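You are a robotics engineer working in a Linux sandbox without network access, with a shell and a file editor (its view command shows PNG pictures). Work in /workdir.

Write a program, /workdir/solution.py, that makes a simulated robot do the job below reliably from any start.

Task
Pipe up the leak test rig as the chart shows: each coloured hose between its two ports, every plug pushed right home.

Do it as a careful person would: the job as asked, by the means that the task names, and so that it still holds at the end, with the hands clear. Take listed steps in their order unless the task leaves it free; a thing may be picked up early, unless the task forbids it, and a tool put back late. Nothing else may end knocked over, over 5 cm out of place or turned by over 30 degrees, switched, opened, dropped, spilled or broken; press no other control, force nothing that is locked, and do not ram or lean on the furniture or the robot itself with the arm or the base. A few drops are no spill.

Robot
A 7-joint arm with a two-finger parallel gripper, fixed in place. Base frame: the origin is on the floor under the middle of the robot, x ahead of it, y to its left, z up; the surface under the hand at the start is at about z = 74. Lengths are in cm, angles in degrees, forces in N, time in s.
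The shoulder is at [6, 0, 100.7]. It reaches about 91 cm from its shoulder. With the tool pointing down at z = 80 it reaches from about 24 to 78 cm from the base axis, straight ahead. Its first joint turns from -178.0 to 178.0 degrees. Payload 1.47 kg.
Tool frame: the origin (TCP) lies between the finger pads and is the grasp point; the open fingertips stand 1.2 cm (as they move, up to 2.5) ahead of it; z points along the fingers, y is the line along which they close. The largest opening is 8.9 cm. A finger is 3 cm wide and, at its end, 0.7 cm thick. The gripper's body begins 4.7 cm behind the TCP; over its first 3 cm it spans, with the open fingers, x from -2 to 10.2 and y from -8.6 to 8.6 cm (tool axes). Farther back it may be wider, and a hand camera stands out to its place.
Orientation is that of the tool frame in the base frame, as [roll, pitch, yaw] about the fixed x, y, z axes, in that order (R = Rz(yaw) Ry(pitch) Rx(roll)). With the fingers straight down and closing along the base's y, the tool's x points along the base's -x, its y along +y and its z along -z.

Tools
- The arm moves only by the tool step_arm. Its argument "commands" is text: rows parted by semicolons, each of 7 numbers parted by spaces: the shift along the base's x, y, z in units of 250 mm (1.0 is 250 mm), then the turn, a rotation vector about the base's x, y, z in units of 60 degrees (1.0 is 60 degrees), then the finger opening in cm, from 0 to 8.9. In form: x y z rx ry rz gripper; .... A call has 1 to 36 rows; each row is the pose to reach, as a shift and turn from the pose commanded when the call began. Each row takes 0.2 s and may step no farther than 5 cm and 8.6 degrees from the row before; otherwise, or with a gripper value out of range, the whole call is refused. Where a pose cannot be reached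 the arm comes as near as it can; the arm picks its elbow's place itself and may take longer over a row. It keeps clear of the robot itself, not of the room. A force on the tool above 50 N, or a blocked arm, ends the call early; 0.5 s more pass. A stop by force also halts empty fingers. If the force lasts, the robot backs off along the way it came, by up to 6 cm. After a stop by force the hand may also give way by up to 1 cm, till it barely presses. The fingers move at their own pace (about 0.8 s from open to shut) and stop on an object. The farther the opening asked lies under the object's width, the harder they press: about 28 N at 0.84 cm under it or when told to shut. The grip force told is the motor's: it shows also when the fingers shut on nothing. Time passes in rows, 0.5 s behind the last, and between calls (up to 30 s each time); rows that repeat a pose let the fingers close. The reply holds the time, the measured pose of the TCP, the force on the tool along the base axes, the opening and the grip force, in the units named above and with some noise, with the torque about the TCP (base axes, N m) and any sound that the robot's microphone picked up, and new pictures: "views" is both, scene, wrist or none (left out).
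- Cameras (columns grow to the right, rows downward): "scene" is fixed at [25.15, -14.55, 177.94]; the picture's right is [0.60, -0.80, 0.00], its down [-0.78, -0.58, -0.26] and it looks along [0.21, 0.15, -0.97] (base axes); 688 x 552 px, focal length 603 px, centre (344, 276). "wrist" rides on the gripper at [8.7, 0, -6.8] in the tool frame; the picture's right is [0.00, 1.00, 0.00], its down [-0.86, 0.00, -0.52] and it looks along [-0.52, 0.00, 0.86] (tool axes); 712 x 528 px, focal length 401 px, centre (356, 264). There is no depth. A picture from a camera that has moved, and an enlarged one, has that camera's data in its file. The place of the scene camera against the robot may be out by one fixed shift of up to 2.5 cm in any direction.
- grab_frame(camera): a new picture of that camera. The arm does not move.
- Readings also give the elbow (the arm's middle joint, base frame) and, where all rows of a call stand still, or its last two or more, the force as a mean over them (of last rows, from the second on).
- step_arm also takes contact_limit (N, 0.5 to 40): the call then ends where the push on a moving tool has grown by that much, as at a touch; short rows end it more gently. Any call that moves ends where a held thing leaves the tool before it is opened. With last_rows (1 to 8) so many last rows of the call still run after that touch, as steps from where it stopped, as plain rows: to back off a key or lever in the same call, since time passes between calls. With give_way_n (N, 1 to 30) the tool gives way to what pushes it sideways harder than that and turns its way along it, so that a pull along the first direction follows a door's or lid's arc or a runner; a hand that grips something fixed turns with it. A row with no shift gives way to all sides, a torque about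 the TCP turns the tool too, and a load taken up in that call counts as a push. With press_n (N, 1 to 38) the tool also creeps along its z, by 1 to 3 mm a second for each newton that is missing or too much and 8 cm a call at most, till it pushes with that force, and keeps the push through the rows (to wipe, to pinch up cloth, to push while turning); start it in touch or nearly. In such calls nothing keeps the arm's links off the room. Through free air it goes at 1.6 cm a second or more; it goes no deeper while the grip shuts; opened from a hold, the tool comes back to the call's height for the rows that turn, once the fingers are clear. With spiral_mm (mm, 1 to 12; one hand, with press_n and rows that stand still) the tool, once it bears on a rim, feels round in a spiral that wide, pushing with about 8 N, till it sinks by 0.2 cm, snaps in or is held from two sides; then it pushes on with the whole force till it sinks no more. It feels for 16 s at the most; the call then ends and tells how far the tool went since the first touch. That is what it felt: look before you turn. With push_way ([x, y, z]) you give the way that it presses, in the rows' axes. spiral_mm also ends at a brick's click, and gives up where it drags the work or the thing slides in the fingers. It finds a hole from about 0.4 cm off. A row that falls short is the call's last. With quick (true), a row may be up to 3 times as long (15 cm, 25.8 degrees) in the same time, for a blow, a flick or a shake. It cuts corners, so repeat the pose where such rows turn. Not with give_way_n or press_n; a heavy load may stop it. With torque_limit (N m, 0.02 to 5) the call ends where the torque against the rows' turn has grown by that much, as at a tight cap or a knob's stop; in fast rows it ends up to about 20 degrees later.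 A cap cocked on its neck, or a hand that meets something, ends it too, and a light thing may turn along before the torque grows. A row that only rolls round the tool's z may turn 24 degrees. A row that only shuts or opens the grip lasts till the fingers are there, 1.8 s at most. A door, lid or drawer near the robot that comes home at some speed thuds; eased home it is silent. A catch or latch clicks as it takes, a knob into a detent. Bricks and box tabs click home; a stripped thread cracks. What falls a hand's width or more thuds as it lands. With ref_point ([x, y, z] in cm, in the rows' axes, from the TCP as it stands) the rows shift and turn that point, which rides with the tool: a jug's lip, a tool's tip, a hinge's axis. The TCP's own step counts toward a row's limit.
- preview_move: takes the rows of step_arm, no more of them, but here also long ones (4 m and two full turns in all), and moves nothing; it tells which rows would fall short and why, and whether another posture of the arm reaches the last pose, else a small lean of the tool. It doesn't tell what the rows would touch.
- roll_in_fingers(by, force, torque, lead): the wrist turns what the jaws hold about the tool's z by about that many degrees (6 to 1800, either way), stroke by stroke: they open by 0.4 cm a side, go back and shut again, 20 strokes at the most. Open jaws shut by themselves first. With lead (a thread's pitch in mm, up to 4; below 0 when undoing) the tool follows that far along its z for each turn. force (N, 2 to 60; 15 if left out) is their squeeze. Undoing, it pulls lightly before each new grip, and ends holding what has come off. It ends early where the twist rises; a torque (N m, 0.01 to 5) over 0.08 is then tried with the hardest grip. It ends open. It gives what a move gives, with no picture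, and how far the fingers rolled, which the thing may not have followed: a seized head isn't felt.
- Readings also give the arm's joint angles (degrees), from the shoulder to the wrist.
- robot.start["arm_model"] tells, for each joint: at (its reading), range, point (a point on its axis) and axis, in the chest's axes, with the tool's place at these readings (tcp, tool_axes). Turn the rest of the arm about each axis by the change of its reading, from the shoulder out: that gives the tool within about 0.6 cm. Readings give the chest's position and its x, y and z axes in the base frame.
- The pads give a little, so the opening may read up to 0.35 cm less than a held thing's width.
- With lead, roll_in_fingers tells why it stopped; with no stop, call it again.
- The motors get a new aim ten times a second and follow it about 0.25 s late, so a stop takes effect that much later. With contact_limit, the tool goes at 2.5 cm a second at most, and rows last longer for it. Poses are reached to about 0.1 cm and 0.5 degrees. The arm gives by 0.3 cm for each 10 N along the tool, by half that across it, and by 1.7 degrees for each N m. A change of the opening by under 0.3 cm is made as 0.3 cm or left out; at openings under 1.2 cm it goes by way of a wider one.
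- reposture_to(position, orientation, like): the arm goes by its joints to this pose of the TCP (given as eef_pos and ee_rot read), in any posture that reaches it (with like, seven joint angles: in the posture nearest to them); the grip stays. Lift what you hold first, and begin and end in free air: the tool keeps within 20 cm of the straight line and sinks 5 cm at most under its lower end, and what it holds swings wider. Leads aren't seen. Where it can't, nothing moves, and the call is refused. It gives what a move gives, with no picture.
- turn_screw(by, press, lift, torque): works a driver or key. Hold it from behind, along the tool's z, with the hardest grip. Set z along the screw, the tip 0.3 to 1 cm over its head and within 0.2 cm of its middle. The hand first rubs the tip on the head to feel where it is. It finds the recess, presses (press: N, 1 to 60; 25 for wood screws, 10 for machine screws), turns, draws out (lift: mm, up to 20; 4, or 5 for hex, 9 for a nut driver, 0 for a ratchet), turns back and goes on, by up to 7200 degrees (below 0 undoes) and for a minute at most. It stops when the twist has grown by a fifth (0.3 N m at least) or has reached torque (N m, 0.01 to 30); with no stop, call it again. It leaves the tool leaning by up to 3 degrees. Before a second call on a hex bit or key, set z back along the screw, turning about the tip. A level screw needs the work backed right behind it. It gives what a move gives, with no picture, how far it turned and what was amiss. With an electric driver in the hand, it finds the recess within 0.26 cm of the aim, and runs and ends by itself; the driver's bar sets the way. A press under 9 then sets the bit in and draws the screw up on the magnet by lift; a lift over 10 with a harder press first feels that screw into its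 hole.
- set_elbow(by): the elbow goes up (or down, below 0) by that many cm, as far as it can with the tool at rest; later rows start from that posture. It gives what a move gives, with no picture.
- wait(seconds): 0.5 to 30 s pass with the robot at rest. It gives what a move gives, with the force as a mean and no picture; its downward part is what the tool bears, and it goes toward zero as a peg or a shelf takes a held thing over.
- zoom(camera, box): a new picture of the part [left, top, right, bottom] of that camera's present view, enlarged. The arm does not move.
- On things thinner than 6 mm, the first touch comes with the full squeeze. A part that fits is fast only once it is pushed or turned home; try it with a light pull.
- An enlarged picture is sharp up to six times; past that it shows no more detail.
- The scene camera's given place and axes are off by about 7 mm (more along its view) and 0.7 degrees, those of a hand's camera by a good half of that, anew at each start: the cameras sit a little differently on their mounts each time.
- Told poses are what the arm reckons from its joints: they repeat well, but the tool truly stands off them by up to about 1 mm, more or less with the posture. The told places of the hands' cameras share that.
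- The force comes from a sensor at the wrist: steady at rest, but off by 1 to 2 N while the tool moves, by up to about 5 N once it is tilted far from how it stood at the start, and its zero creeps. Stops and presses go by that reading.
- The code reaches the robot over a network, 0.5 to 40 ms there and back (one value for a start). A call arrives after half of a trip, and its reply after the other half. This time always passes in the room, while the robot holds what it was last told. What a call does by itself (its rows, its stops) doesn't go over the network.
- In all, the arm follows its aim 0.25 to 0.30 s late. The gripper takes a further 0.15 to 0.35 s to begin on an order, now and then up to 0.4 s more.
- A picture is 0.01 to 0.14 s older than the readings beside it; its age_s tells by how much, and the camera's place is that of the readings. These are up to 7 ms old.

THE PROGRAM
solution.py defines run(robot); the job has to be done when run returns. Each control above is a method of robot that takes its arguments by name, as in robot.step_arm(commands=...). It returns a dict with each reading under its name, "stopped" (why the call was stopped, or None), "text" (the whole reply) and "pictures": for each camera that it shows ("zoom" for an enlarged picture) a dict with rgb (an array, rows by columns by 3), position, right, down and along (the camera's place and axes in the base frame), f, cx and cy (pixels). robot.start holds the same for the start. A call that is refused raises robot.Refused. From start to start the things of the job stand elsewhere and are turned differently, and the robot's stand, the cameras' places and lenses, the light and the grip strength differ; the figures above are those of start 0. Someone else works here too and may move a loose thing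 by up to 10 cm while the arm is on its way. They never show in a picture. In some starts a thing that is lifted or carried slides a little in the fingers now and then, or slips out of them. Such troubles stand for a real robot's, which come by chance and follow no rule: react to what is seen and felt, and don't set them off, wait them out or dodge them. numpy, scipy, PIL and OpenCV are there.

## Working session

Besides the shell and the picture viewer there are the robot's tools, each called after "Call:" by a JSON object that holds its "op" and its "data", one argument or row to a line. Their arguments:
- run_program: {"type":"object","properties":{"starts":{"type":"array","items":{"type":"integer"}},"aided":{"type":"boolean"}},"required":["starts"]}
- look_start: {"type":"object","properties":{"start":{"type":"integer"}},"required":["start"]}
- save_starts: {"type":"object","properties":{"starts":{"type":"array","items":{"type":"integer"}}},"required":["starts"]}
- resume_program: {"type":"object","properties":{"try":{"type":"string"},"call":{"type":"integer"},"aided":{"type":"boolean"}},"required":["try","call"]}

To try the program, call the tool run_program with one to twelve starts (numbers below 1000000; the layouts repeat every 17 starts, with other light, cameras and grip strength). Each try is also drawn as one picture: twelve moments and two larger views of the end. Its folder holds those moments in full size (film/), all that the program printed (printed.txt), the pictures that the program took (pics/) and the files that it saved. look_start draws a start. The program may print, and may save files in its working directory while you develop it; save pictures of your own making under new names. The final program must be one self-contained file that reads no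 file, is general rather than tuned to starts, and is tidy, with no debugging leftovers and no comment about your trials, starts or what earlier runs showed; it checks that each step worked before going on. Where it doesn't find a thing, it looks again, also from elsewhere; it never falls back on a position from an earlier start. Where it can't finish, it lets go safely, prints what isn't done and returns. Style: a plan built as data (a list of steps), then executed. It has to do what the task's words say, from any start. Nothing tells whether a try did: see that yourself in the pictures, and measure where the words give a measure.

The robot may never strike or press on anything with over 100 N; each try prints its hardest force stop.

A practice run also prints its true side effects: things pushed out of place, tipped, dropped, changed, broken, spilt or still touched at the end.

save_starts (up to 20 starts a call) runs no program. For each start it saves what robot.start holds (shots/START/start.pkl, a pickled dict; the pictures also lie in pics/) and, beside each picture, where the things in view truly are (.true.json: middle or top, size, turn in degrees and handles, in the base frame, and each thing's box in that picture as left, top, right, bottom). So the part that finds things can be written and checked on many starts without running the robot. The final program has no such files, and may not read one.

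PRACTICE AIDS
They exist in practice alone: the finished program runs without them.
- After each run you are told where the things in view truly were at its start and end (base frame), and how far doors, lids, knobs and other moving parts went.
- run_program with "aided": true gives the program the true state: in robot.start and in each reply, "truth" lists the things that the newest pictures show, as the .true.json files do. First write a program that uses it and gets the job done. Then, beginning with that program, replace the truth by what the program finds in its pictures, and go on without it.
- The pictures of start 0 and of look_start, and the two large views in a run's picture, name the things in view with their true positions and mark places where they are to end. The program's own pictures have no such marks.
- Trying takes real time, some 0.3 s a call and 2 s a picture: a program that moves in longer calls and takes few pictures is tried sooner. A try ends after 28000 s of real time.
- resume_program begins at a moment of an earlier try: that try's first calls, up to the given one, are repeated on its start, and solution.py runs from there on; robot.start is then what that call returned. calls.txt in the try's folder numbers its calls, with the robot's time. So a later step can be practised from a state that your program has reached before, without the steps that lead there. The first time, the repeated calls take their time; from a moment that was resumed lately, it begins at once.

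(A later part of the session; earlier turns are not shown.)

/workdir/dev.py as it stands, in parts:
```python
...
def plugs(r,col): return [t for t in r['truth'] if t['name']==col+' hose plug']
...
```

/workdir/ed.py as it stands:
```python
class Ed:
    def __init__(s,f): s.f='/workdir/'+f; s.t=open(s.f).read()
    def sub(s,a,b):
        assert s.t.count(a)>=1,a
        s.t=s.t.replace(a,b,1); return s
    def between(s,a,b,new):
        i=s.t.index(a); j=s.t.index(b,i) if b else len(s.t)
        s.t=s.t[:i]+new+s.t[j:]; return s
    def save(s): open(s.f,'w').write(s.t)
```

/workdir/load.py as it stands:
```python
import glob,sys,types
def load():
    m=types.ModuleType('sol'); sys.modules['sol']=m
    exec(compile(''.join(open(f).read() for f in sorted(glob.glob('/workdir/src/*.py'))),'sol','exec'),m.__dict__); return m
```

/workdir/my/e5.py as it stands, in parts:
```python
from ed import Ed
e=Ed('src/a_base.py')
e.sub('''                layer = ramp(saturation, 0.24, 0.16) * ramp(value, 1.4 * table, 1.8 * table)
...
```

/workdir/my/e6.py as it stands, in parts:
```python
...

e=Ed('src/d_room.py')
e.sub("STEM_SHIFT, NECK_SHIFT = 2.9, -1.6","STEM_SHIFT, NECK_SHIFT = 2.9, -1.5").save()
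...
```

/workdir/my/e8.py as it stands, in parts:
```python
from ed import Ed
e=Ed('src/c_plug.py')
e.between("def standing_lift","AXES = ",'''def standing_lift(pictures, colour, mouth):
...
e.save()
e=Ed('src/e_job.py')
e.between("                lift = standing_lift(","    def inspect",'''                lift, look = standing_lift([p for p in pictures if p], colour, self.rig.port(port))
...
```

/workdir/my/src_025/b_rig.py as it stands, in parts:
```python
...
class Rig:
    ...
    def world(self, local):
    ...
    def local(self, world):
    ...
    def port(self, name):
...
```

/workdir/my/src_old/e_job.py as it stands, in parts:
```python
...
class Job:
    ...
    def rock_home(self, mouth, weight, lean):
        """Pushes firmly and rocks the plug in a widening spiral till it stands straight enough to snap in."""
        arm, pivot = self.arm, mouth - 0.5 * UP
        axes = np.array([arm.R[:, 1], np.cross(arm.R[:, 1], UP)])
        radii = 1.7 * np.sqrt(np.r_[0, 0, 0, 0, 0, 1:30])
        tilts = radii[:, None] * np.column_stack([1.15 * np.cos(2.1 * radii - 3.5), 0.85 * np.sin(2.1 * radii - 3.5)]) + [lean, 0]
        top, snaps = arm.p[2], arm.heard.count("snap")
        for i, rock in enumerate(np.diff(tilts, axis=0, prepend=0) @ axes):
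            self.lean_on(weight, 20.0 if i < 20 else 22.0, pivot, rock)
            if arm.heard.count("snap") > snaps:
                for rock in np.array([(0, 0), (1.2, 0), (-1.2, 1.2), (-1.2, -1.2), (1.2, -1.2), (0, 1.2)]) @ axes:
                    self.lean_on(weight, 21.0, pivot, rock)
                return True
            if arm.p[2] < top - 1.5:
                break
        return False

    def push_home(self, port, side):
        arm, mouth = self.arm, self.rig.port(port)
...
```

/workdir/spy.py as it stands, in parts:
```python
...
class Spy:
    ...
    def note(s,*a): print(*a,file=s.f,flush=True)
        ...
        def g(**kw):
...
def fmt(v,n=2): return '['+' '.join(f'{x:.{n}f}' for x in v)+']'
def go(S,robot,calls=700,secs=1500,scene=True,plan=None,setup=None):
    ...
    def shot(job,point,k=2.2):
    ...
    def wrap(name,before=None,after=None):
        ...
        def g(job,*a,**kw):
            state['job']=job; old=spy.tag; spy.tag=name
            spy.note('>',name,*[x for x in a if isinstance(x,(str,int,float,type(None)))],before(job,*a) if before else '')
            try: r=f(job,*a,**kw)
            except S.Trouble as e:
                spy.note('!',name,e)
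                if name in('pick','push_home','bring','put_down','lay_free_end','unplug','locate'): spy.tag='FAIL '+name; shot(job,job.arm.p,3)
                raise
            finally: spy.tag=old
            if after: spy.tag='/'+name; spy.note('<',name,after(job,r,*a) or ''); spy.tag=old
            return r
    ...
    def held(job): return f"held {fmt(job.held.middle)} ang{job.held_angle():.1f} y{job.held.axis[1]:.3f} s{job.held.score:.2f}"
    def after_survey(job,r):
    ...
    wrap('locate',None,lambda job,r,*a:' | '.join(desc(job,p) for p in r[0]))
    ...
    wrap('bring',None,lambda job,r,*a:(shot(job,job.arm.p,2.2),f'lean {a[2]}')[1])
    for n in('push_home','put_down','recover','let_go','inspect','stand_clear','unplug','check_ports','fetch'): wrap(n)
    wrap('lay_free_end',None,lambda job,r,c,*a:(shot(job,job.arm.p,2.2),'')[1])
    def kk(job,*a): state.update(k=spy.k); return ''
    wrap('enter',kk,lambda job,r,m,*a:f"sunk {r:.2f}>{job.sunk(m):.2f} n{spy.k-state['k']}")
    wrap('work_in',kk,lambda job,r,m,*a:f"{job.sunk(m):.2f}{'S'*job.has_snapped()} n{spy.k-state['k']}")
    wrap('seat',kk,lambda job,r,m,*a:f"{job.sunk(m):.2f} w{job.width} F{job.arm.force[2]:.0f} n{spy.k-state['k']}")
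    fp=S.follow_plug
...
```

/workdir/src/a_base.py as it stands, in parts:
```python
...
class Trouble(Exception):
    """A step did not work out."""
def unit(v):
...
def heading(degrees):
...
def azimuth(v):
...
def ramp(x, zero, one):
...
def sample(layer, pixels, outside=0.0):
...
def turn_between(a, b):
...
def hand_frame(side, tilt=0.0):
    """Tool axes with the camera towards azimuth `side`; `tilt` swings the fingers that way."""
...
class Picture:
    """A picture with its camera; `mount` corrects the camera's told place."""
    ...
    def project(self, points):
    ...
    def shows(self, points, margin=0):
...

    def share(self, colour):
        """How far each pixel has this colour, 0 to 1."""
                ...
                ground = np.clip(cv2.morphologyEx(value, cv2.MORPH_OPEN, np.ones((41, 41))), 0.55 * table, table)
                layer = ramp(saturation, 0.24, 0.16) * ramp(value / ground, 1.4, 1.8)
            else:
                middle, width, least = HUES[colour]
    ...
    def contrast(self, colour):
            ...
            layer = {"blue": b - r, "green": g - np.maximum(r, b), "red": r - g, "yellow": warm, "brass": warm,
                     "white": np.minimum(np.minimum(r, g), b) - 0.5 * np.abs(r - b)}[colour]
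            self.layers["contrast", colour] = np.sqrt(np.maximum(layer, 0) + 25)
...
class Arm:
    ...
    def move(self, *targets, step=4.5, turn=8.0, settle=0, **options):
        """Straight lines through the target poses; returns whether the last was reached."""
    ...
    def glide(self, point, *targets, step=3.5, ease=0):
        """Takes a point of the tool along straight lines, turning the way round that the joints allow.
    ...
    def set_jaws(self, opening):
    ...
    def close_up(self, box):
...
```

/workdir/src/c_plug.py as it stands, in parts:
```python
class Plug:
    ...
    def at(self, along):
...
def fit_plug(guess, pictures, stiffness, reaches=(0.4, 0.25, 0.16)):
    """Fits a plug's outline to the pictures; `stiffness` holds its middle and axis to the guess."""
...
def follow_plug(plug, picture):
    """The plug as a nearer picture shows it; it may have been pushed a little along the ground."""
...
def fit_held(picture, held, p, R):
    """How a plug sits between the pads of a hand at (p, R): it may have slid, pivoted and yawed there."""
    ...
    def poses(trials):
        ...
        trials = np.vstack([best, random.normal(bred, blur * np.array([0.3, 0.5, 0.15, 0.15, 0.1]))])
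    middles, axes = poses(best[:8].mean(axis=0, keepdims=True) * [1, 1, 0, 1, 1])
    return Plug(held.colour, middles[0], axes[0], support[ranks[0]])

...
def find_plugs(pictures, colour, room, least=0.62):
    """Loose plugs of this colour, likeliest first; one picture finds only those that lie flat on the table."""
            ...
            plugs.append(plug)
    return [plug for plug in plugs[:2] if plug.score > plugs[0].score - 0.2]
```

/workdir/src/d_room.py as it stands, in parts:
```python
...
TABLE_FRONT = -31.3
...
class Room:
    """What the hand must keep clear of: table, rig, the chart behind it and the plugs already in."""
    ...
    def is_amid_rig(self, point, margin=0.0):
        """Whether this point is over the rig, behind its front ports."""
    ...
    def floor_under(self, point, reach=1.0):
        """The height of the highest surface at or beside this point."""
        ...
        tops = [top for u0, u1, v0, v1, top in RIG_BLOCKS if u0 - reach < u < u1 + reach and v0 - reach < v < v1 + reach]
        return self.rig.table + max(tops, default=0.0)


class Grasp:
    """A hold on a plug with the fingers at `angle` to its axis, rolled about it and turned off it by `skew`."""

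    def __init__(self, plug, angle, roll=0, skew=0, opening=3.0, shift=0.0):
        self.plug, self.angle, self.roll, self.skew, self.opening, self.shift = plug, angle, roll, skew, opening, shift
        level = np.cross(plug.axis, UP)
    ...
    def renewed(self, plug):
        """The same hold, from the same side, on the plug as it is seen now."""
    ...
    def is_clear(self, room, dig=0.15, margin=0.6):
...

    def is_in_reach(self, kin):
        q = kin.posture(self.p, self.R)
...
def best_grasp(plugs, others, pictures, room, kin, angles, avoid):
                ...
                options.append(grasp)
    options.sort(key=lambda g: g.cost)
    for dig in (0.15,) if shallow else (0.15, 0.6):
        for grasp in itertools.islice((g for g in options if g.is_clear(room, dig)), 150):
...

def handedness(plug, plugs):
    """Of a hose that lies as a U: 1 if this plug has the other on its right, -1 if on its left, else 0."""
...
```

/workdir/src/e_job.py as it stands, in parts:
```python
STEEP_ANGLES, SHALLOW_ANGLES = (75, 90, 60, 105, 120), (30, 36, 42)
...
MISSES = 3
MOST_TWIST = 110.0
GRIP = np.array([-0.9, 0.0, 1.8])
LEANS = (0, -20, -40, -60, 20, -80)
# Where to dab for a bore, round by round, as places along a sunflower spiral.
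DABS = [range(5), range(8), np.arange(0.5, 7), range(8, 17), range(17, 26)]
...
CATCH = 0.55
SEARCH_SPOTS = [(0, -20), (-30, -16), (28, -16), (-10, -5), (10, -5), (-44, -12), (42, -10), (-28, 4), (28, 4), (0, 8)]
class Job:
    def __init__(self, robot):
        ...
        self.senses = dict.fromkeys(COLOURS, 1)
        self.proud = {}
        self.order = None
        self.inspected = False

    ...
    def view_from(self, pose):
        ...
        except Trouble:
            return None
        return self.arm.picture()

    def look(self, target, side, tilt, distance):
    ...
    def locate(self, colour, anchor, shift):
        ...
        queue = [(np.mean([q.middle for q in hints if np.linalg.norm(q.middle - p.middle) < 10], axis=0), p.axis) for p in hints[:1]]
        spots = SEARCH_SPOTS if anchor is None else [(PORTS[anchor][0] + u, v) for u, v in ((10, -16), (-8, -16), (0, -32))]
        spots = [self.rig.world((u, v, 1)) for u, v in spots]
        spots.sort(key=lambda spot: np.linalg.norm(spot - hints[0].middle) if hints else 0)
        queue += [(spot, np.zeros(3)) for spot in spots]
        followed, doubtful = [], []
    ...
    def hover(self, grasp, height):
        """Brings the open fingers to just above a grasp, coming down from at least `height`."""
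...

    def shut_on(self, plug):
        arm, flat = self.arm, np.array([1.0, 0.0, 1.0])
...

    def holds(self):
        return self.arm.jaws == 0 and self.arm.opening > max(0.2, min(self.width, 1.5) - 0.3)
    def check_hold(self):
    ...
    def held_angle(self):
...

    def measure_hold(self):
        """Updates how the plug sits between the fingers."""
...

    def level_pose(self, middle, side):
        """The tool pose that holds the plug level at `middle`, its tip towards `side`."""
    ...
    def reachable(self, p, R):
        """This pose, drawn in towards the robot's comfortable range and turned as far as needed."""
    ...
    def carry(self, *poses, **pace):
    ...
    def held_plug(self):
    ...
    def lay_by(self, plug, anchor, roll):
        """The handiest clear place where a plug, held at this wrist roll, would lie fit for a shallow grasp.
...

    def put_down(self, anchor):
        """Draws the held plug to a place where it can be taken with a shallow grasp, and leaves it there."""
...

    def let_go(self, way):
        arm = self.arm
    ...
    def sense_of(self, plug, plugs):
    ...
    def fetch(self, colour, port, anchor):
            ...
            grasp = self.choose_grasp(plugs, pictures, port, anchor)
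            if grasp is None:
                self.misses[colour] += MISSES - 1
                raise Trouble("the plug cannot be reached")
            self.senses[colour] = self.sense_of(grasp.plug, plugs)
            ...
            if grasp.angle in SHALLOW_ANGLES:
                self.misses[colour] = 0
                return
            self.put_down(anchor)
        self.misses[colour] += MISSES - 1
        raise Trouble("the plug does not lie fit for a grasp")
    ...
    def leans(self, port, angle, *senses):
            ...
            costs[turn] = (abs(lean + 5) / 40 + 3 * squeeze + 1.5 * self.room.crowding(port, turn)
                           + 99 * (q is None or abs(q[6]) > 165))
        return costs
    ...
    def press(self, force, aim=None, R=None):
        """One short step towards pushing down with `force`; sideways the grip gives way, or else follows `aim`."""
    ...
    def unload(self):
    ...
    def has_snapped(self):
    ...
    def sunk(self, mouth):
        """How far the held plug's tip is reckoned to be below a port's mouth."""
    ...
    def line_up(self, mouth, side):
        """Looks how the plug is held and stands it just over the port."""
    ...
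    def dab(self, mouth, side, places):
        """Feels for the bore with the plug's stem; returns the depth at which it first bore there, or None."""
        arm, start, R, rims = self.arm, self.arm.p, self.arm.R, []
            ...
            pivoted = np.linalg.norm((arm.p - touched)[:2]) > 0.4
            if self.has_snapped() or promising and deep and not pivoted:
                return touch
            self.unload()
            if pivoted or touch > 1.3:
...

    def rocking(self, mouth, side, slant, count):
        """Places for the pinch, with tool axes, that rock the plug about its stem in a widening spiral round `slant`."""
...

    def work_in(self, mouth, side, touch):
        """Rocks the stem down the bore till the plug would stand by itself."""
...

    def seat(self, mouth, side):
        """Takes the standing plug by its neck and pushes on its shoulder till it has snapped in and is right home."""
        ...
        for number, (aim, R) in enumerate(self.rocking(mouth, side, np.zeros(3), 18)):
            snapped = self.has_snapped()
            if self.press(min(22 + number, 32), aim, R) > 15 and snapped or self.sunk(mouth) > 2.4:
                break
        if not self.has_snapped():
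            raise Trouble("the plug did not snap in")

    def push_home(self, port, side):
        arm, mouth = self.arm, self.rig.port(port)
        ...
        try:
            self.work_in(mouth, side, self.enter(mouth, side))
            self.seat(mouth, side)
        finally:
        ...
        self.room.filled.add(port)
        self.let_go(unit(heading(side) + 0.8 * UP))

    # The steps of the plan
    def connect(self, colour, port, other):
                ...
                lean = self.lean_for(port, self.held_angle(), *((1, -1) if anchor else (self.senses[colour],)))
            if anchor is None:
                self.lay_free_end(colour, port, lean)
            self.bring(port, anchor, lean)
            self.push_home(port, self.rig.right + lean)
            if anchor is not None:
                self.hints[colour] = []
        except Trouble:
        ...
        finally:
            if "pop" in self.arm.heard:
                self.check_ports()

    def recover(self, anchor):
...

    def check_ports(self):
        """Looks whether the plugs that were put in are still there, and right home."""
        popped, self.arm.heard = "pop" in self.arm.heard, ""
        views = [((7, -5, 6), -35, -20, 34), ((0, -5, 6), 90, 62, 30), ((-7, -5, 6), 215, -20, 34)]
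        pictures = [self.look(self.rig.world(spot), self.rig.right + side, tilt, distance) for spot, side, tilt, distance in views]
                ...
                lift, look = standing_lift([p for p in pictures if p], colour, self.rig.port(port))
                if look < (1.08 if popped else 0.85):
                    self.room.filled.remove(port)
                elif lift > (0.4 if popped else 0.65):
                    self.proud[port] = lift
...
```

View /workdir/my/sheet.png

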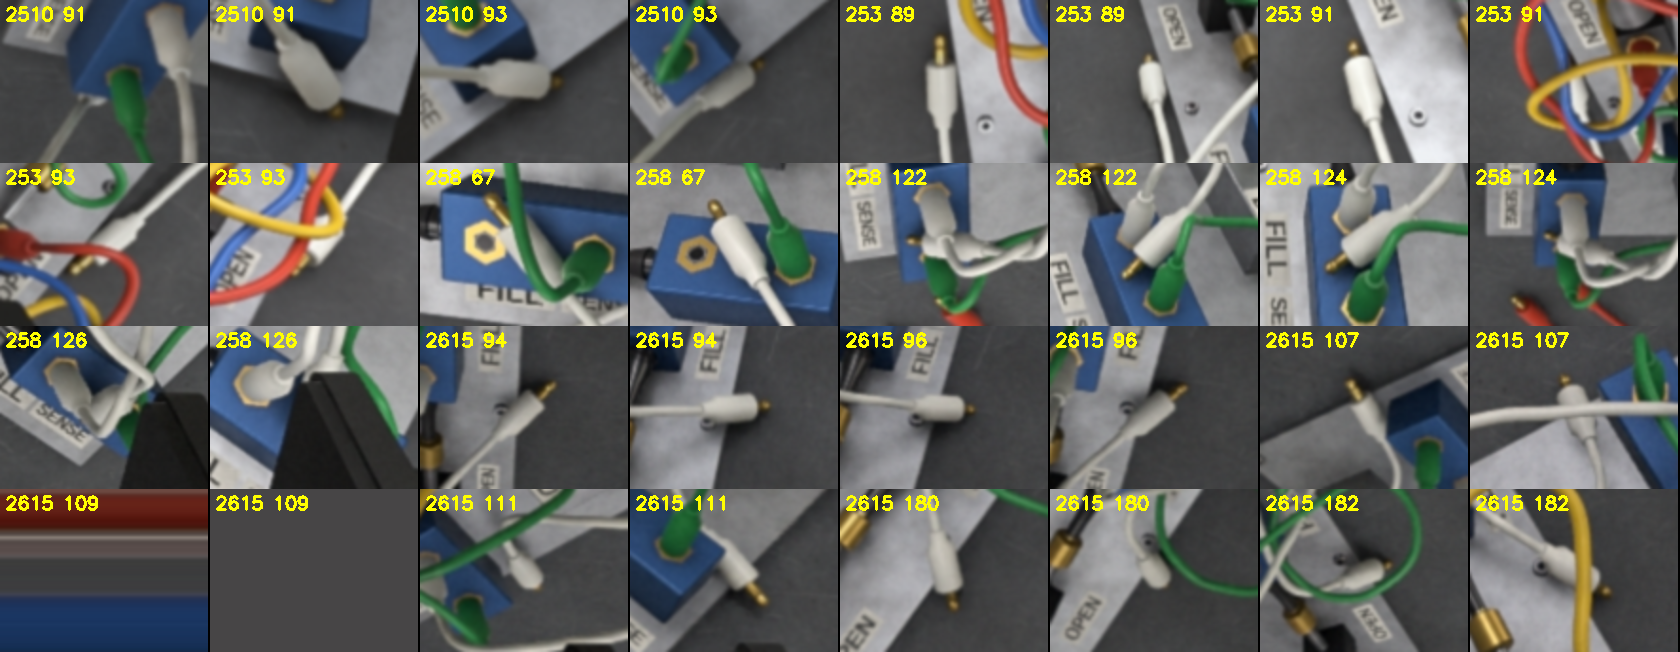

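```bash
cd /workdir; cat > t28.py <<'EOF'
import pickle,cv2,numpy as np
from load import load; S=load()
D=pickle.load(open('my/white.pkl','rb')); R={}
for x in D:
    rig=S.Rig(*x['rig'][:2])
    for d in x['pics']:
        P=S.Picture({**d,'rgb':cv2.imdecode(d['rgb'],1)},x['rig'][2]); r,g,b=cv2.split(cv2.GaussianBlur(P.image,(0,0),1.0)); v=np.maximum(np.maximum(r,g),b)+1
        warm=(r-b)/v; sh=P.share('white')
        def stat(pts):
            pts=pts[P.shows(pts,3)]
            if len(pts)==0: return [np.nan]*3
            uv=P.project(pts); w=S.sample(warm,uv)[S.sample(sh,uv)>.5]
            return np.percentile(w,[15,50,85]) if len(w)>3 else [np.nan]*3
        plate=rig.world([(u,vv,.5) for u in np.arange(-18,18,.5) for vv in(-15.1,-14.8,-12.2)])
        pl=[np.array(t['centre'])+np.array([[a,b,0] for a in(-.3,0,.3) for b in(-.3,0,.3)]) for t in x['loose']]
        R.setdefault(x['run'],[]).append(np.r_[stat(plate),stat(np.vstack(pl)) if pl else [np.nan]*3])
import warnings; warnings.simplefilter('ignore')
for k,v in R.items():
    v=np.array(v); print(k,len(v),'plate',np.nanpercentile(v[:,1],[10,50,90]).round(3),'85%',np.nanmedian(v[:,2]).round(3),'plug',np.nanpercentile(v[:,4],[0,10,50,90]).round(3))
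EOF
python t28.py
```

```text
024_start12 10 plate [-0.012 -0.003 -0.001] 85% 0.003 plug [0.055 0.057 0.067 0.075]
024_start22 10 plate [0.002 0.006 0.01 ] 85% 0.01 plug [0.066 0.068 0.074 0.076]
024_start7 8 plate [-0.034 -0.025 -0.009] 85% -0.015 plug [0.043 0.045 0.052 0.076]
024_start9 8 plate [-0.024 -0.022 -0.016] 85% -0.01 plug [0.044 0.045 0.051 0.052]
025_start0 22 plate [-0.032 -0.022 -0.01 ] 85% -0.012 plug [0.042 0.056 0.061 0.077]
025_start10 12 plate [-0.043 -0.03  -0.024] 85% -0.014 plug [0.053 0.053 0.056 0.07 ]
025_start15 16 plate [-0.014 -0.006  0.008] 85% 0.004 plug [0.062 0.072 0.076 0.088]
025_start16 10 plate [-0.032 -0.026 -0.013] 85% -0.016 plug [0.034 0.037 0.044 0.054]
025_start3 12 plate [-0.019 -0.014 -0.01 ] 85% -0.005 plug [0.03  0.032 0.048 0.091]
025_start4 10 plate [-0.011 -0.005  0.006] 85% 0.002 plug [0.052 0.055 0.065 0.071]
025_start6 6 plate [-0.033 -0.028 -0.02 ] 85% -0.018 plug [0.088 0.089 0.094 0.099]
025_start8 44 plate [-0.014 -0.009 -0.   ] 85% 0.0 plug [0.047 0.048 0.057 0.067]
026_start0 14 plate [-0.029 -0.022 -0.014] 85% -0.015 plug [0.048 0.051 0.058 0.08 ]
026_start15 34 plate [-0.019 -0.009  0.008] 85% 0.006 plug [0.03  0.055 0.069 0.083]
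026_start6 16 plate [-0.033 -0.025 -0.017] 85% -0.013 plug [0.06  0.06  0.069 0.079]
026_start8 10 plate [-0.018 -0.012 -0.008] 85% -0.005 plug [0.045 0.045 0.046 0.055]
```

```bash
cd /workdir; cat > t29.py <<'EOF'
import pickle,cv2,numpy as np,sys
from load import load; S=load()
from multiprocessing import Pool
D=pickle.load(open('my/white.pkl','rb')); cv2.setNumThreads(1)
def one(x):
    rig=S.Rig(*x['rig'][:2]); room=S.Room(rig); room.filled=x['filled']
    P=[S.Picture({**d,'rgb':cv2.imdecode(d['rgb'],1)},x['rig'][2]) for d in x['pics']]
    f=S.find_plugs(P,'white',room); out=[]
    for t in x['loose']:
        c=np.array(t['centre']); u,v,w=rig.local(c)
        if not all(p.shows(c,10) for p in P): continue
        b=min(f,key=lambda p:np.linalg.norm(p.middle-c),default=None); e=np.linalg.norm(b.middle-c) if b else 9
        out.append((abs(u)<20 and v>-17.5,e,b.score if e<1.2 else 0,abs(np.degrees(np.arccos(abs(b.axis[2])))-min(t['tilt'],180-t['tilt'])) if e<1.2 else np.nan))
    false=[round(float(p.score),2) for p in f if all(np.linalg.norm(p.middle-t['centre'])>1.5 for t in x['any'])]
    return out,false
with Pool() as pool: R=pool.map(one,D)
A=np.array([o for r in R for o in r[0]],float)
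for k in(0,1):
    a=A[A[:,0]==k]; ok=a[:,2]>.72
    print('plate' if k else 'table',len(a),'found',ok.sum(),'weak',((a[:,2]>0)&~ok).sum(),'score',np.percentile(a[ok,2],[10,50]).round(2),'err',np.percentile(a[ok,1],[50,90,100]).round(2),'tilt',np.percentile(a[ok,3],[50,90]).round(1))
print('false',sorted([f for r in R for f in r[1]],reverse=True)[:20])
EOF
python t29.py
cat > my/e9.py <<'EOF'
from ed import Ed
e=Ed('src/a_base.py')
e.sub('''                layer = ramp(saturation, 0.24, 0.16) * ramp(value / ground, 1.4, 1.8)
''','''                layer = ramp(saturation, 0.24, 0.16) * ramp(value / ground, 1.4, 1.8) * self.creaminess()
''')
e.sub('''    def share(self, colour):''','''    def creaminess(self):
        """The white hose is a little warmer in tint than bare metal."""
        r, _, b = cv2.split(cv2.GaussianBlur(self.image, (0, 0), 0.8))
        return ramp((r - b) / (r + 1), 0.005, 0.03)

    def share(self, colour):''')
e.save()
EOF
PYTHONPATH=. python my/e9.py; python t29.py
python - <<'EOF'
from ed import Ed
e=Ed('src/a_base.py')
e.sub('''"white": np.minimum(np.minimum(r, g), b) - 0.5 * np.abs(r - b)}[colour]''','''"white": (np.minimum(np.minimum(r, g), b) - 0.5 * np.abs(r - b)) * (0.6 + 0.4 * self.creaminess())}[colour]''').save()
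EOF
python t29.py
```

```text
table 49 found 41 weak 1 score [0.86 0.97] err [0.2  0.37 0.96] tilt [1.  4.7]
plate 32 found 9 weak 3 score [0.73 0.79] err [0.3  0.36 0.36] tilt [1.1 3.2]
false [0.71, 0.69, 0.66, 0.65, 0.64, 0.64, 0.64, 0.62]
table 49 found 41 weak 1 score [0.88 0.99] err [0.2  0.37 0.96] tilt [1.  4.9]
plate 32 found 19 weak 3 score [0.82 0.88] err [0.27 0.36 0.99] tilt [1.2 6. ]
false [0.69, 0.67, 0.67, 0.67, 0.66, 0.66, 0.65, 0.65, 0.64, 0.64, 0.64, 0.63, 0.63, 0.63, 0.63, 0.62, 0.62]
table 49 found 40 weak 2 score [0.9  0.99] err [0.21 0.38 1.06] tilt [1.  4.3]
plate 32 found 21 weak 1 score [0.78 0.87] err [0.23 0.34 0.98] tilt [1.1 5.2]
false [0.68, 0.67, 0.66, 0.66, 0.65, 0.65, 0.65, 0.65, 0.64, 0.64, 0.63, 0.63, 0.62, 0.62, 0.62]
```

```bash
cd /workdir; python seg.py runs/026_start8 IN 1 48 | cut -c1-110; python sheet.py runs/026_start8 "[179,180,181,182]" 4 420
```

```text
> push_home IN 135.0161184015552 
> enter 135.0161184015552 
> measure_hold held [-0.25 0.00 2.87] ang35.8 y0.000 s0.00
   954 pic#181 zoom wrist
< measure_hold held [-0.25 0.00 2.87] ang35.8 y0.000 s0.00 err[0.01 0.02 -0.05] yaw124 tilt0/5 prior err[0.01 
955 5 0.00 0.00 0.00 [180,36,135] F 0 -0 1 1.52 
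956 1 -0.04 -0.01 -0.25 [180,36,135] F -0 -1 2 1.52 
957 1 0.02 -0.06 -0.60 [180,36,135] F -0 -1 1 1.52 
958 1 0.07 -0.08 -0.72 [180,36,135] F 0 -1 4 1.52 
959 1 0.04 -0.10 -0.77 [180,36,134] F 1 -2 8 1.48 
960 1 0.04 -0.13 -0.86 [179,36,134] F 0 -0 11 1.48 
961 1 0.01 -0.16 -0.99 [179,36,134] F -0 0 14 1.48 
962 1 -0.07 -0.13 -1.19 [179,36,134] F -1 1 15 1.48 
< enter sunk 0.31>0.74 n9
> work_in 135.0161184015552 0.31222033106854497 
963 1 -0.15 -0.08 -1.45 [-180,36,135] F -1 3 16 1.48 
964 1 -0.17 -0.03 -1.50 [-179,36,136] F -2 1 19 1.48 
965 1 -0.16 -0.04 -1.52 [-179,37,136] F -2 -1 20 1.48 
966 1 -0.14 0.01 -1.52 [-179,36,135] F -1 -2 21 1.48 
< work_in 1.05 n4
> seat 135.0161184015552 
967 1 -0.12 0.01 -1.51 [-179,36,135] F -0 1 11 1.48 
968 1 -0.11 0.04 -1.47 [-179,36,136] F -0 0 5 1.48 
969 1 -0.13 0.06 -1.41 [-178,36,136] F -0 0 0 1.48 
970 1 -0.13 0.06 -1.38 [-178,36,136] F -0 -0 1 2.08 
971 4 -0.04 0.03 0.14 [-180,30,135] F 0 -0 0 2.08 
972 1 -0.11 0.02 0.19 [-180,30,135] F -1 -1 1 1.0 
973 1 -0.15 0.05 -0.11 [-180,30,135] F -1 -1 3 1.0 
974 1 -0.16 0.03 -0.14 [180,30,135] F -1 -1 6 1.0 
975 1 -0.16 0.03 -0.19 [180,30,135] F -1 0 11 1.05 
976 1 -0.18 -0.01 -0.26 [180,30,135] F -1 0 14 1.05 
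977 1 -0.13 0.03 -0.26 [-180,29,135] F -2 -0 19 1.07 
978 1 -0.20 -0.16 -0.37 [178,30,134] F -3 1 22 1.07 
979 1 -0.43 -0.09 -0.55 [179,33,134] F -4 -0 28 1.07 
980 1 -0.56 -0.01 -0.63 [-179,34,135] F -4 -0 29 1.12 
981 1 -0.47 0.16 -0.58 [-177,32,136] F -4 -0 30 1.12 
982 1 -0.36 0.25 -0.48 [-176,29,137] F -6 -3 31 1.12 
983 1 -0.18 0.13 -0.39 [-178,26,136] F -7 -3 34 1.12 
984 1 -0.08 0.00 -0.34 [-180,25,135] F -9 -1 32 1.12 
985 1 -0.08 -0.14 -0.36 [178,26,134] F -8 0 33 1.12 
986 1 -0.18 -0.28 -0.42 [176,28,133] F -9 2 32 1.15 
987 1 -0.27 -0.31 -0.54 [175,31,132] F -7 2 32 1.12 
988 1 -0.46 -0.26 -0.66 [175,34,132] F -5 0 34 1.12 
989 1 -0.62 -0.18 -0.75 [177,36,133] F -4 2 32 1.12 
990 1 -0.81 -0.03 -0.83 [-180,37,135] F -4 1 34 1.12 
991 1 -0.79 0.14 -0.82 [-177,36,136] F -4 -2 35 1.12 
992 1 -0.72 0.24 -0.77 [-175,34,138] F -4 -4 34 1.12 
993 1 -0.62 0.33 -0.66 [-174,32,138] F -6 -4 33 1.12 
! seat the plug did not snap in
```

View /workdir/my/sheet.png

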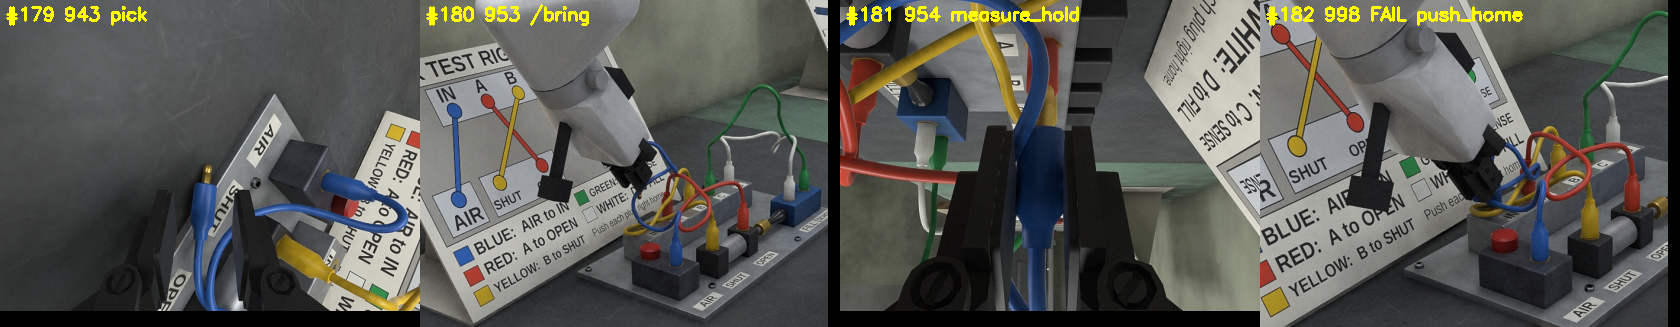

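```bash
cd /workdir; cat > my/e10.py <<'EOF'
from ed import Ed
e=Ed('src/c_plug.py')
e.sub('''    middles, axes = poses(best[:8].mean(axis=0, keepdims=True) * [1, 1, 0, 1, 1])
''','''    mean = best[:8].mean(axis=0, keepdims=True)
    middles, axes = poses(mean - np.clip(mean, -0.08, 0.08) * [0, 0, 1, 0, 0])
''')
e.sub("    return [plug for plug in plugs[:2] if","    return [room.settled(plug) for plug in plugs[:2] if")
e.save()

e=Ed('src/d_room.py')
e.sub('''        return self.rig.table + max(tops, default=0.0)
''','''        return self.rig.table + max(tops, default=0.0)

    def settled(self, plug):
        """The plug on the surface if it lies about flat there, else a little lower, so that the pads reach well round it."""
        slope = abs(plug.axis[2])
        gap = plug.middle[2] - self.floor_under(plug.middle, 0.0) - BODY_RADIUS - 1.2 * slope
        return Plug(plug.colour, plug.middle - (gap if slope < 0.15 and abs(gap) < 0.42 else 0.1) * UP, plug.axis, plug.score)
''')
e.sub('''    def is_in_reach(self, kin):''','''    def sidestep(self, room):
        """Where a finger would stand on the rig's plate: the same hold once it has pushed the plug off the edge, or None."""
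        plug, across = self.plug, unit(self.R[:, 1] * [1, 1, 0])
        if self.is_clear(room, 0.7, 0.3):
            for step in (1.0, -1.0, 1.6, -1.6, 2.2, -2.2):
                pushed = self.renewed(Plug(plug.colour, plug.middle + step * across, plug.axis))
                if pushed.is_clear(room):
                    return pushed
        return None

    def is_in_reach(self, kin):''')
e.between("    options.sort(key=lambda g: g.cost)\n","def handedness",'''    best, reach_tests = None, 0
    for grasp in sorted(options, key=lambda g: g.cost):
        if best is not None and grasp.cost > best.cost or reach_tests > 200:
            break
        if not grasp.is_clear(room, 0.7, 0.3):
            continue
        grasp.cost += 0 if grasp.is_clear(room) else 1.5 if grasp.sidestep(room) else np.inf if shallow else 8
        if grasp.cost < (np.inf if best is None else best.cost):
            reach_tests += 1
            best = grasp if grasp.is_in_reach(kin) else best
    return best


''')
e.save()

e=Ed('src/e_job.py')
e.sub("MOST_TWIST = 110.0\n","MOST_TWIST = 110.0\nFENCE = 1.85\n")
e.sub("(0, 8)]\n","(0, 8)]\nSPOTS_BY_PORT = [(8, -16), (-8, -16), (0, -32), (0, -4), (18, -10), (-18, -10)]\n")
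e.between("        spots = SEARCH_SPOTS if anchor","        queue += [(spot",'''        if anchor is None:
            spots = [self.rig.world((u, v, 1)) for u, v in SEARCH_SPOTS]
            spots.sort(key=lambda spot: np.linalg.norm(spot - hints[0].middle) if hints else 0)
        else:
            spots = [self.rig.world((PORTS[anchor][0] + u, v, 1)) for u, v in SPOTS_BY_PORT]
''')
e.between("    def shut_on(","    def holds(",'''    def lower(self, grasp, slack):
        self.arm.move((grasp.p, grasp.R), step=0.5, settle=1, contact_limit=6)
        if np.linalg.norm(self.arm.p - grasp.p) > slack:
            raise Trouble("something is under the fingers")

    def between_pads(self, plug):
        """This plug in the tool frame, as the pads would centre it."""
        return Plug(plug.colour, (plug.middle - self.arm.p) @ self.arm.R * [1, 0, 1], plug.axis @ self.arm.R * [1, 0, 1])

    def shut_on(self, plug):
        self.held = self.between_pads(plug)
        self.arm.set_jaws(0.0)
        self.width = self.arm.opening

    def grip(self, grasp):
        self.lower(grasp, 0.5 if grasp.angle < 50 else 0.75)
        self.shut_on(grasp.plug)
        if not (1.3 < self.width < 1.75 if grasp.angle < 50 else self.width > 0.3):
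            raise Trouble("the fingers did not shut on the plug alone")

    def pick(self, grasp, pictures):
        """Takes a loose plug, with two more looks on the way down, as the hand may nudge its hose."""
        arm, room = self.arm, self.room
        self.hover(grasp, 19 if grasp.plug.middle[2] > self.rig.table + 1.3 else 9)
        near = arm.picture()
        plug = follow_plug(fit_plug(grasp.plug, pictures + [near], np.array([1, 1, 1, 2, 2, 2.0]), (0.4, 0.25)), near)
        aim = grasp.renewed(room.settled(plug))
        if plug.score < 0.6 or not aim.is_clear(room, 0.9, 0.1):
            raise Trouble("the plug is no longer where it was seen")
        arm.move((aim.p + 2.4 * aim.way, aim.R), settle=1)
        nearer = follow_plug(plug, arm.picture())
        if nearer.score > 0.7 and np.linalg.norm(nearer.at(PINCH) - plug.at(PINCH)) > 0.25:
            aim = grasp.renewed(room.settled(nearer))
            arm.move((aim.p + 2.0 * aim.way, aim.R))
        pushed = None if aim.is_clear(room, 0.2, 0.1) else aim.sidestep(room)
        if pushed is not None:
            self.lower(aim, 1.0)
            arm.move((arm.p + 0.1 * UP, arm.R), (np.r_[pushed.p[:2], arm.p[2] + 0.1], pushed.R), step=0.6)
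        self.grip(pushed or aim)
        self.hints[plug.colour] = [other for other in self.hints[plug.colour] if other is not grasp.plug]
        arm.move((arm.p + 8 * grasp.way, arm.R), step=2.5)
        self.check_hold()

    def catches_hose(self):
        """Whether another hose runs through the fingers alongside the held plug."""
        picture = self.arm.picture()
        slot = self.held_plug().at(np.linspace(-3, 0.5, 8)[:, None, None]) + np.outer(np.linspace(-0.7, 0.7, 8), self.arm.R[:, 1])
        return any((sample(picture.share(other), picture.project(slot)).max(axis=1) > 0.5).mean() > 0.7
                   for other in COLOURS if other != self.held.colour)

    def unplug(self, colour, port, lean):
        """Draws a plug out of its port."""
        arm = self.arm
        plug = Plug(colour, self.rig.port(port) + (FACE + self.proud.get(port, 0.0)) * UP, -UP, 1.0)
        grasp = Grasp(plug, SHALLOW_ANGLES[0], -self.rig.right - lean, opening=2.4)
        self.bad_leans[port].append(lean)
        self.hover(grasp, 19)
        arm.move((grasp.p + 2.0 * grasp.way, grasp.R))
        self.grip(grasp)
        if self.catches_hose():
            raise Trouble("another hose is between the fingers")
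        self.bad_leans[port].clear()
        self.vacate(port)
        arm.move((arm.p + 3 * UP, arm.R), step=0.4)
        arm.heard = ""
        self.check_hold()

    def vacate(self, port):
        self.room.filled.remove(port)
        self.proud.pop(port, None)

''')
e.sub("        self.proud = {}\n","        self.proud = {}\n        self.bad_leans = {port: [] for port in PORTS}\n")
e.between("    def measure_hold(","    def level_pose(",'''    def measure_hold(self, least=0.33):
        """Updates how the plug sits between the fingers; returns whether it was seen."""
        seen = fit_held(self.arm.close_up([206, 200, 506, 500]), self.held, self.arm.p, self.arm.R)
        if seen.score > least:
            self.held = seen
        return seen.score > least

''')
e.between("    def put_down(","    def let_go(",'''    def set_down(self, anchor):
        """Draws the held plug to a place where it can be taken with a shallow grasp."""
        arm, plug = self.arm, self.held_plug()
        place, _ = self.lay_by(plug, anchor, arm.q[6])
        side, before = azimuth(place.axis), place.at(-4)
        height = 3.5 + max(self.room.floor_under(plug.middle + t * (before - plug.middle), 4.0) for t in np.linspace(0, 1, 9))
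        height += 7 * self.room.is_amid_rig(plug.middle)
        rise = max(height - plug.middle[2], 0.0) * UP
        self.carry((arm.p + rise, arm.R), self.level_pose(before * [1, 1, 0] + height * UP, side),
                   self.level_pose(place.middle + 0.9 * UP, side), step=2.5)
        arm.move((arm.p - 0.8 * UP, arm.R), step=0.4, contact_limit=4)
        self.hints[plug.colour] = [place]
        return place

    def regrip(self, place):
        """Leans back to a shallow grasp on a plug just set down; the loosened fingers fence it in. Returns whether it stayed."""
        arm = self.arm
        if not 1.3 < self.width < 1.75 or np.linalg.norm(self.held_plug().middle - place.middle) > 0.7:
            return False
        stages = [Grasp(place, angle) for angle in (105, 90, 75, 60, 48, 36) if angle < self.held_angle() - 5 or angle == 36]
        arm.set_jaws(FENCE)
        if not arm.move(*[(g.p + 0.05 * UP, g.R) for g in stages], settle=1):
            return False
        self.held = self.between_pads(place)
        if not self.measure_hold(0.5):
            return False
        self.held = self.between_pads(self.held_plug())
        grasps = sorted((Grasp(self.held_plug(), angle, opening=FENCE) for angle in SHALLOW_ANGLES), key=lambda g: turn_between(g.R, arm.R))
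        grasp = next((g for g in grasps if g.is_clear(self.room, 0.3) and g.is_in_reach(self.kin)), None)
        if grasp is None:
            return False
        self.grip(grasp)
        arm.move((arm.p + 8 * grasp.way, arm.R), step=2.5)
        self.check_hold()
        return True

    def haul_in(self, plug, anchor):
        """Takes the hose of a plug that hangs over the table's edge and draws it back on to the table."""
        arm, rig = self.arm, self.rig
        u, inward = rig.local(plug.middle)[0], -np.sign(PORTS[anchor][0] + 0.1)
        grasps = (Grasp(Plug(plug.colour, rig.world((u, TABLE_FRONT + back, 0.65)), heading(rig.right + way)), angle, 0, skew, 6.0)
                  for back, skew, angle, way in itertools.product((3, 5, 7), (0, -25, 25), (90, 105, 75, 120, 60), (90, -90)))
        grasp = next((g for g in grasps if g.is_clear(self.room) and g.is_in_reach(self.kin)), None)
        if grasp is None:
            raise Trouble("the hanging hose cannot be reached")
        self.hover(grasp, 19)
        arm.move((grasp.p + 2.0 * grasp.way, grasp.R))
        self.lower(grasp, 1.0)
        arm.set_jaws(0.0)
        if arm.opening < 0.2:
            raise Trouble("the hanging hose was missed")
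        goal = rig.world((PORTS[anchor][0] + 12 * inward, -19, 7))
        upright = hand_frame(azimuth(arm.R[:, 1]) + 90)
        arm.glide(GRIP, self.reachable(arm.p + 5 * UP, arm.R), self.reachable(goal, upright), self.reachable(goal - 3 * UP, upright), step=2.0)
        self.hints[plug.colour] = [Plug(plug.colour, goal - 6 * UP, heading(rig.right - 90), 1.0)]
        self.let_go(UP)

''')
e.between("            if grasp is None:\n                self.misses[colour] += MISSES - 1","        self.misses[colour] += MISSES - 1\n        raise Trouble(\"the plug does not lie",'''            if grasp is None and anchor and self.rig.local(plugs[0].middle)[1] < TABLE_FRONT:
                self.haul_in(plugs[0], anchor)
                continue
            if grasp is None:
                self.misses[colour] += MISSES - 2
                raise Trouble("the plug cannot be reached")
            self.senses[colour] = self.sense_of(grasp.plug, plugs)
            self.failed.append(grasp)
            self.pick(grasp, pictures)
            self.failed.pop()
            if grasp.angle in SHALLOW_ANGLES or self.regrip(self.set_down(anchor)):
                self.misses[colour] = 0
                return
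            self.let_go(UP)
''')
e.sub('''        self.misses[colour] += MISSES - 1
        raise Trouble("the plug does not lie''','''        self.misses[colour] += MISSES - 2
        raise Trouble("the plug does not lie''')
e.sub('''                           + 99 * (q is None or abs(q[6]) > 165))''','''                           + 99 * (q is None or abs(q[6]) > 165) + 5 * sum(abs(wrap(2 * (turn - bad))) < 70 for bad in self.bad_leans[port]))''')
e.sub('''        self.misses[colour] = 0
        self.unplug(colour, anchor, before)
''','''        self.misses[colour] = MISSES if len(self.bad_leans[anchor]) % 3 < 2 else 0
        self.unplug(colour, anchor, before)
        self.misses[colour] = 0
''')
e.sub('''"""Feels for the bore with the plug's stem; returns the depth at which it first bore there, or None."""''','''"""Feels for the bore with the plug's stem; returns whether it has begun to go in."""''')
e.sub('''            if self.has_snapped() or promising and deep and not pivoted:
                return touch
''','''            if self.has_snapped() or promising and deep and not pivoted:
                return True
''')
e.between("        return None\n\n    def enter(","    def rocking(","        return False\n\n")
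e.between("    def work_in(","    def seat(",'''    def work_in(self, mouth, side):
        """Rocks the stem down the bore; returns whether it got as far as the catch, where the plug stands by itself."""
        offset = (self.held_plug().at(PINCH) - mouth) * [1, 1, 0]
        slant = np.degrees(np.cross(offset, UP) / 10 / max(np.linalg.norm(offset), 0.5))
        for number, (aim, R) in enumerate(self.rocking(mouth, side, slant, 20)):
            if self.has_snapped() or number > 3 and self.sunk(mouth) > (0.88 if number < 12 else 0.75):
                return self.has_snapped() or self.sunk(mouth) < 1.6
            self.press(20.0 if number < 4 else 16.0, aim, R)
        return False

    def enter(self, mouth, side):
        for places in DABS:
            self.line_up(mouth, side)
            if self.dab(mouth, side, places) and self.work_in(mouth, side):
                return
            self.unload()
        raise Trouble("the plug does not find the bore")

''')
e.sub('''        if not self.has_snapped():
            raise Trouble("the plug did not snap in")
''','')
e.sub("            self.work_in(mouth, side, self.enter(mouth, side))\n","            self.enter(mouth, side)\n")
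e.sub('''        self.let_go(unit(heading(side) + 0.8 * UP))
''','''        snapped = self.has_snapped()
        self.let_go(unit(heading(side) + 0.8 * UP))
        if not snapped:
            self.proud[port] = CATCH
            self.bad_leans[port].append(side - self.rig.right)
            raise Trouble("the plug did not snap in")
''')
e.sub('''            if "pop" in self.arm.heard:
                self.check_ports()
''','''            if "pop" in self.arm.heard or port in self.proud:
                self.check_ports(doubt=True)
''')
e.sub("                self.put_down(anchor)\n        finally:","                self.set_down(anchor)\n        finally:")
e.sub("    def check_ports(self):","    def check_ports(self, doubt):")
e.sub('''        popped, self.arm.heard = "pop" in self.arm.heard, ""\n''','''        self.arm.heard = ""\n''')
e.sub('''                if look < (1.08 if popped else 0.85):
                    self.room.filled.remove(port)
                elif lift > (0.4 if popped else 0.65):''','''                if look < (1.08 if doubt else 0.85):
                    self.vacate(port)
                elif lift > (0.4 if doubt else 0.65):''')
e.sub("        self.check_ports()\n        self.inspected",'        self.check_ports(doubt="pop" in self.arm.heard)\n        self.inspected')
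e.save()

e=Ed('spy.py')
e.sub("'put_down','lay_free_end','unplug','locate')","'set_down','lay_free_end','unplug','locate','haul_in','regrip')")
e.sub("for n in('push_home','put_down',","wrap('regrip',None,lambda job,r,*a:(shot(job,job.arm.p,3) if not r else 0,f'{r} w{job.width}')[1])\n    wrap('set_down',None,lambda job,r,*a:f'{fmt(job.rig.local(r.middle),0)} az{S.wrap(S.azimuth(r.axis)-job.rig.right):.0f}')\n    wrap('haul_in',None,lambda job,r,*a:(shot(job,job.arm.p,2.2),'')[1])\n    ss=S.Grasp.sidestep\n    def side(g,room):\n        r=ss(g,room)\n        if spy.tag=='pick': spy.note('  side',r and round(np.linalg.norm(r.p-g.p),1))\n        return r\n    S.Grasp.sidestep=side\n    for n in('push_home',")
e.sub("""f"sunk {r:.2f}>{job.sunk(m):.2f} n{spy.k-state['k']}")""","""f"sunk {job.sunk(m):.2f}{'S'*job.has_snapped()} n{spy.k-state['k']}")""")
e.between("    wrap('work_in',","    wrap('seat',","")
e.save()
EOF
PYTHONPATH=. python my/e10.py; sed -i 's/\\|stand\\|inspect/\\|stand\\|inspect\\|set_down\\|regrip/' tr.sh; sed -i "s/| tr '\\\\n' '~'/| grep -v '^  lift' | tr '\\\\n' '~'/" tr.sh; cat tr.sh | tail -1 | cut -c1-1200; sed -n '/def connect/,/def recover/p' src/e_job.py
```

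```text
grep -v '^   [0-9]' $1/trace.txt | grep -v '^> \(locate\|lay_free\|let_go\|push_home\|recover\|measure\|bring\|survey\|enter\|work_in\|seat\|fetch\|stand\|inspect\|set_down\|regrip\)\|^    [a-z]\|^< connect\|^< lay_free\|REFUSED\|^< pick\|^< bring lean 0\|^! \(connect\|push_home\)\|TEXT' | sed -e 's/ prior err.*//' -e 's/^< measure_hold held//' -e 's/^< locate//' -e 's/^> pick/  pick/' -e 's/ err\[[^]]*\] yaw[-0-9]* tilt[0-9]*\/[0-9]* |/ |/' -e '/ az/s/ err\[.*//' -e 's/ yaw[-0-9]* tilt[0-9]*\// T/' -e 's/angle/a/;s/ roll/ r/;s/ skew/ k/;s/ op3.0//;s/ sh0.0//;/pick a/s/ \[.*//' -e 's/^< enter sunk/  enter/;s/^< work_in/  in/;s/^< seat/  seat/;s/^< bring//' -e 's/^> connect \([a-z]*\) \([A-Z]*\) .*/\n\2:/' | grep -v '^  lift' | tr '\n' '~' | sed -e 's/~~/\n/g' -e 's/~ */; /g' | cut -c1-${2:-900}; echo
    def connect(self, colour, port, other):
        """Puts a plug of this hose into `port`; a free end that cannot be had is first laid out anew."""
        anchor = other if other in self.room.filled else None
        self.inspected = False
        try:
            if port in self.proud:
                lean = self.lean_for(port, SHALLOW_ANGLES[0], 1, -1)
                self.unplug(colour, port, lean)
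            elif anchor is not None and self.misses[colour] >= MISSES:
                port, taken, anchor = min(port, anchor, key=lambda name: PORTS[name][1]), anchor, None
                lean = self.take_back(colour, taken, port)
            else:
                self.fetch(colour, port, anchor)
                lean = self.lean_for(port, self.held_angle(), *((1, -1) if anchor else (self.senses[colour],)))
            if anchor is None:
                self.lay_free_end(colour, port, lean)
            self.bring(port, anchor, lean)
            self.push_home(port, self.rig.right + lean)
            if anchor is not None:
                self.hints[colour] = []
        except Trouble:
            self.recover(anchor)
            raise
        finally:
            if "pop" in self.arm.heard or port in self.proud:
                self.check_ports(doubt=True)

    def recover(self, anchor):
```

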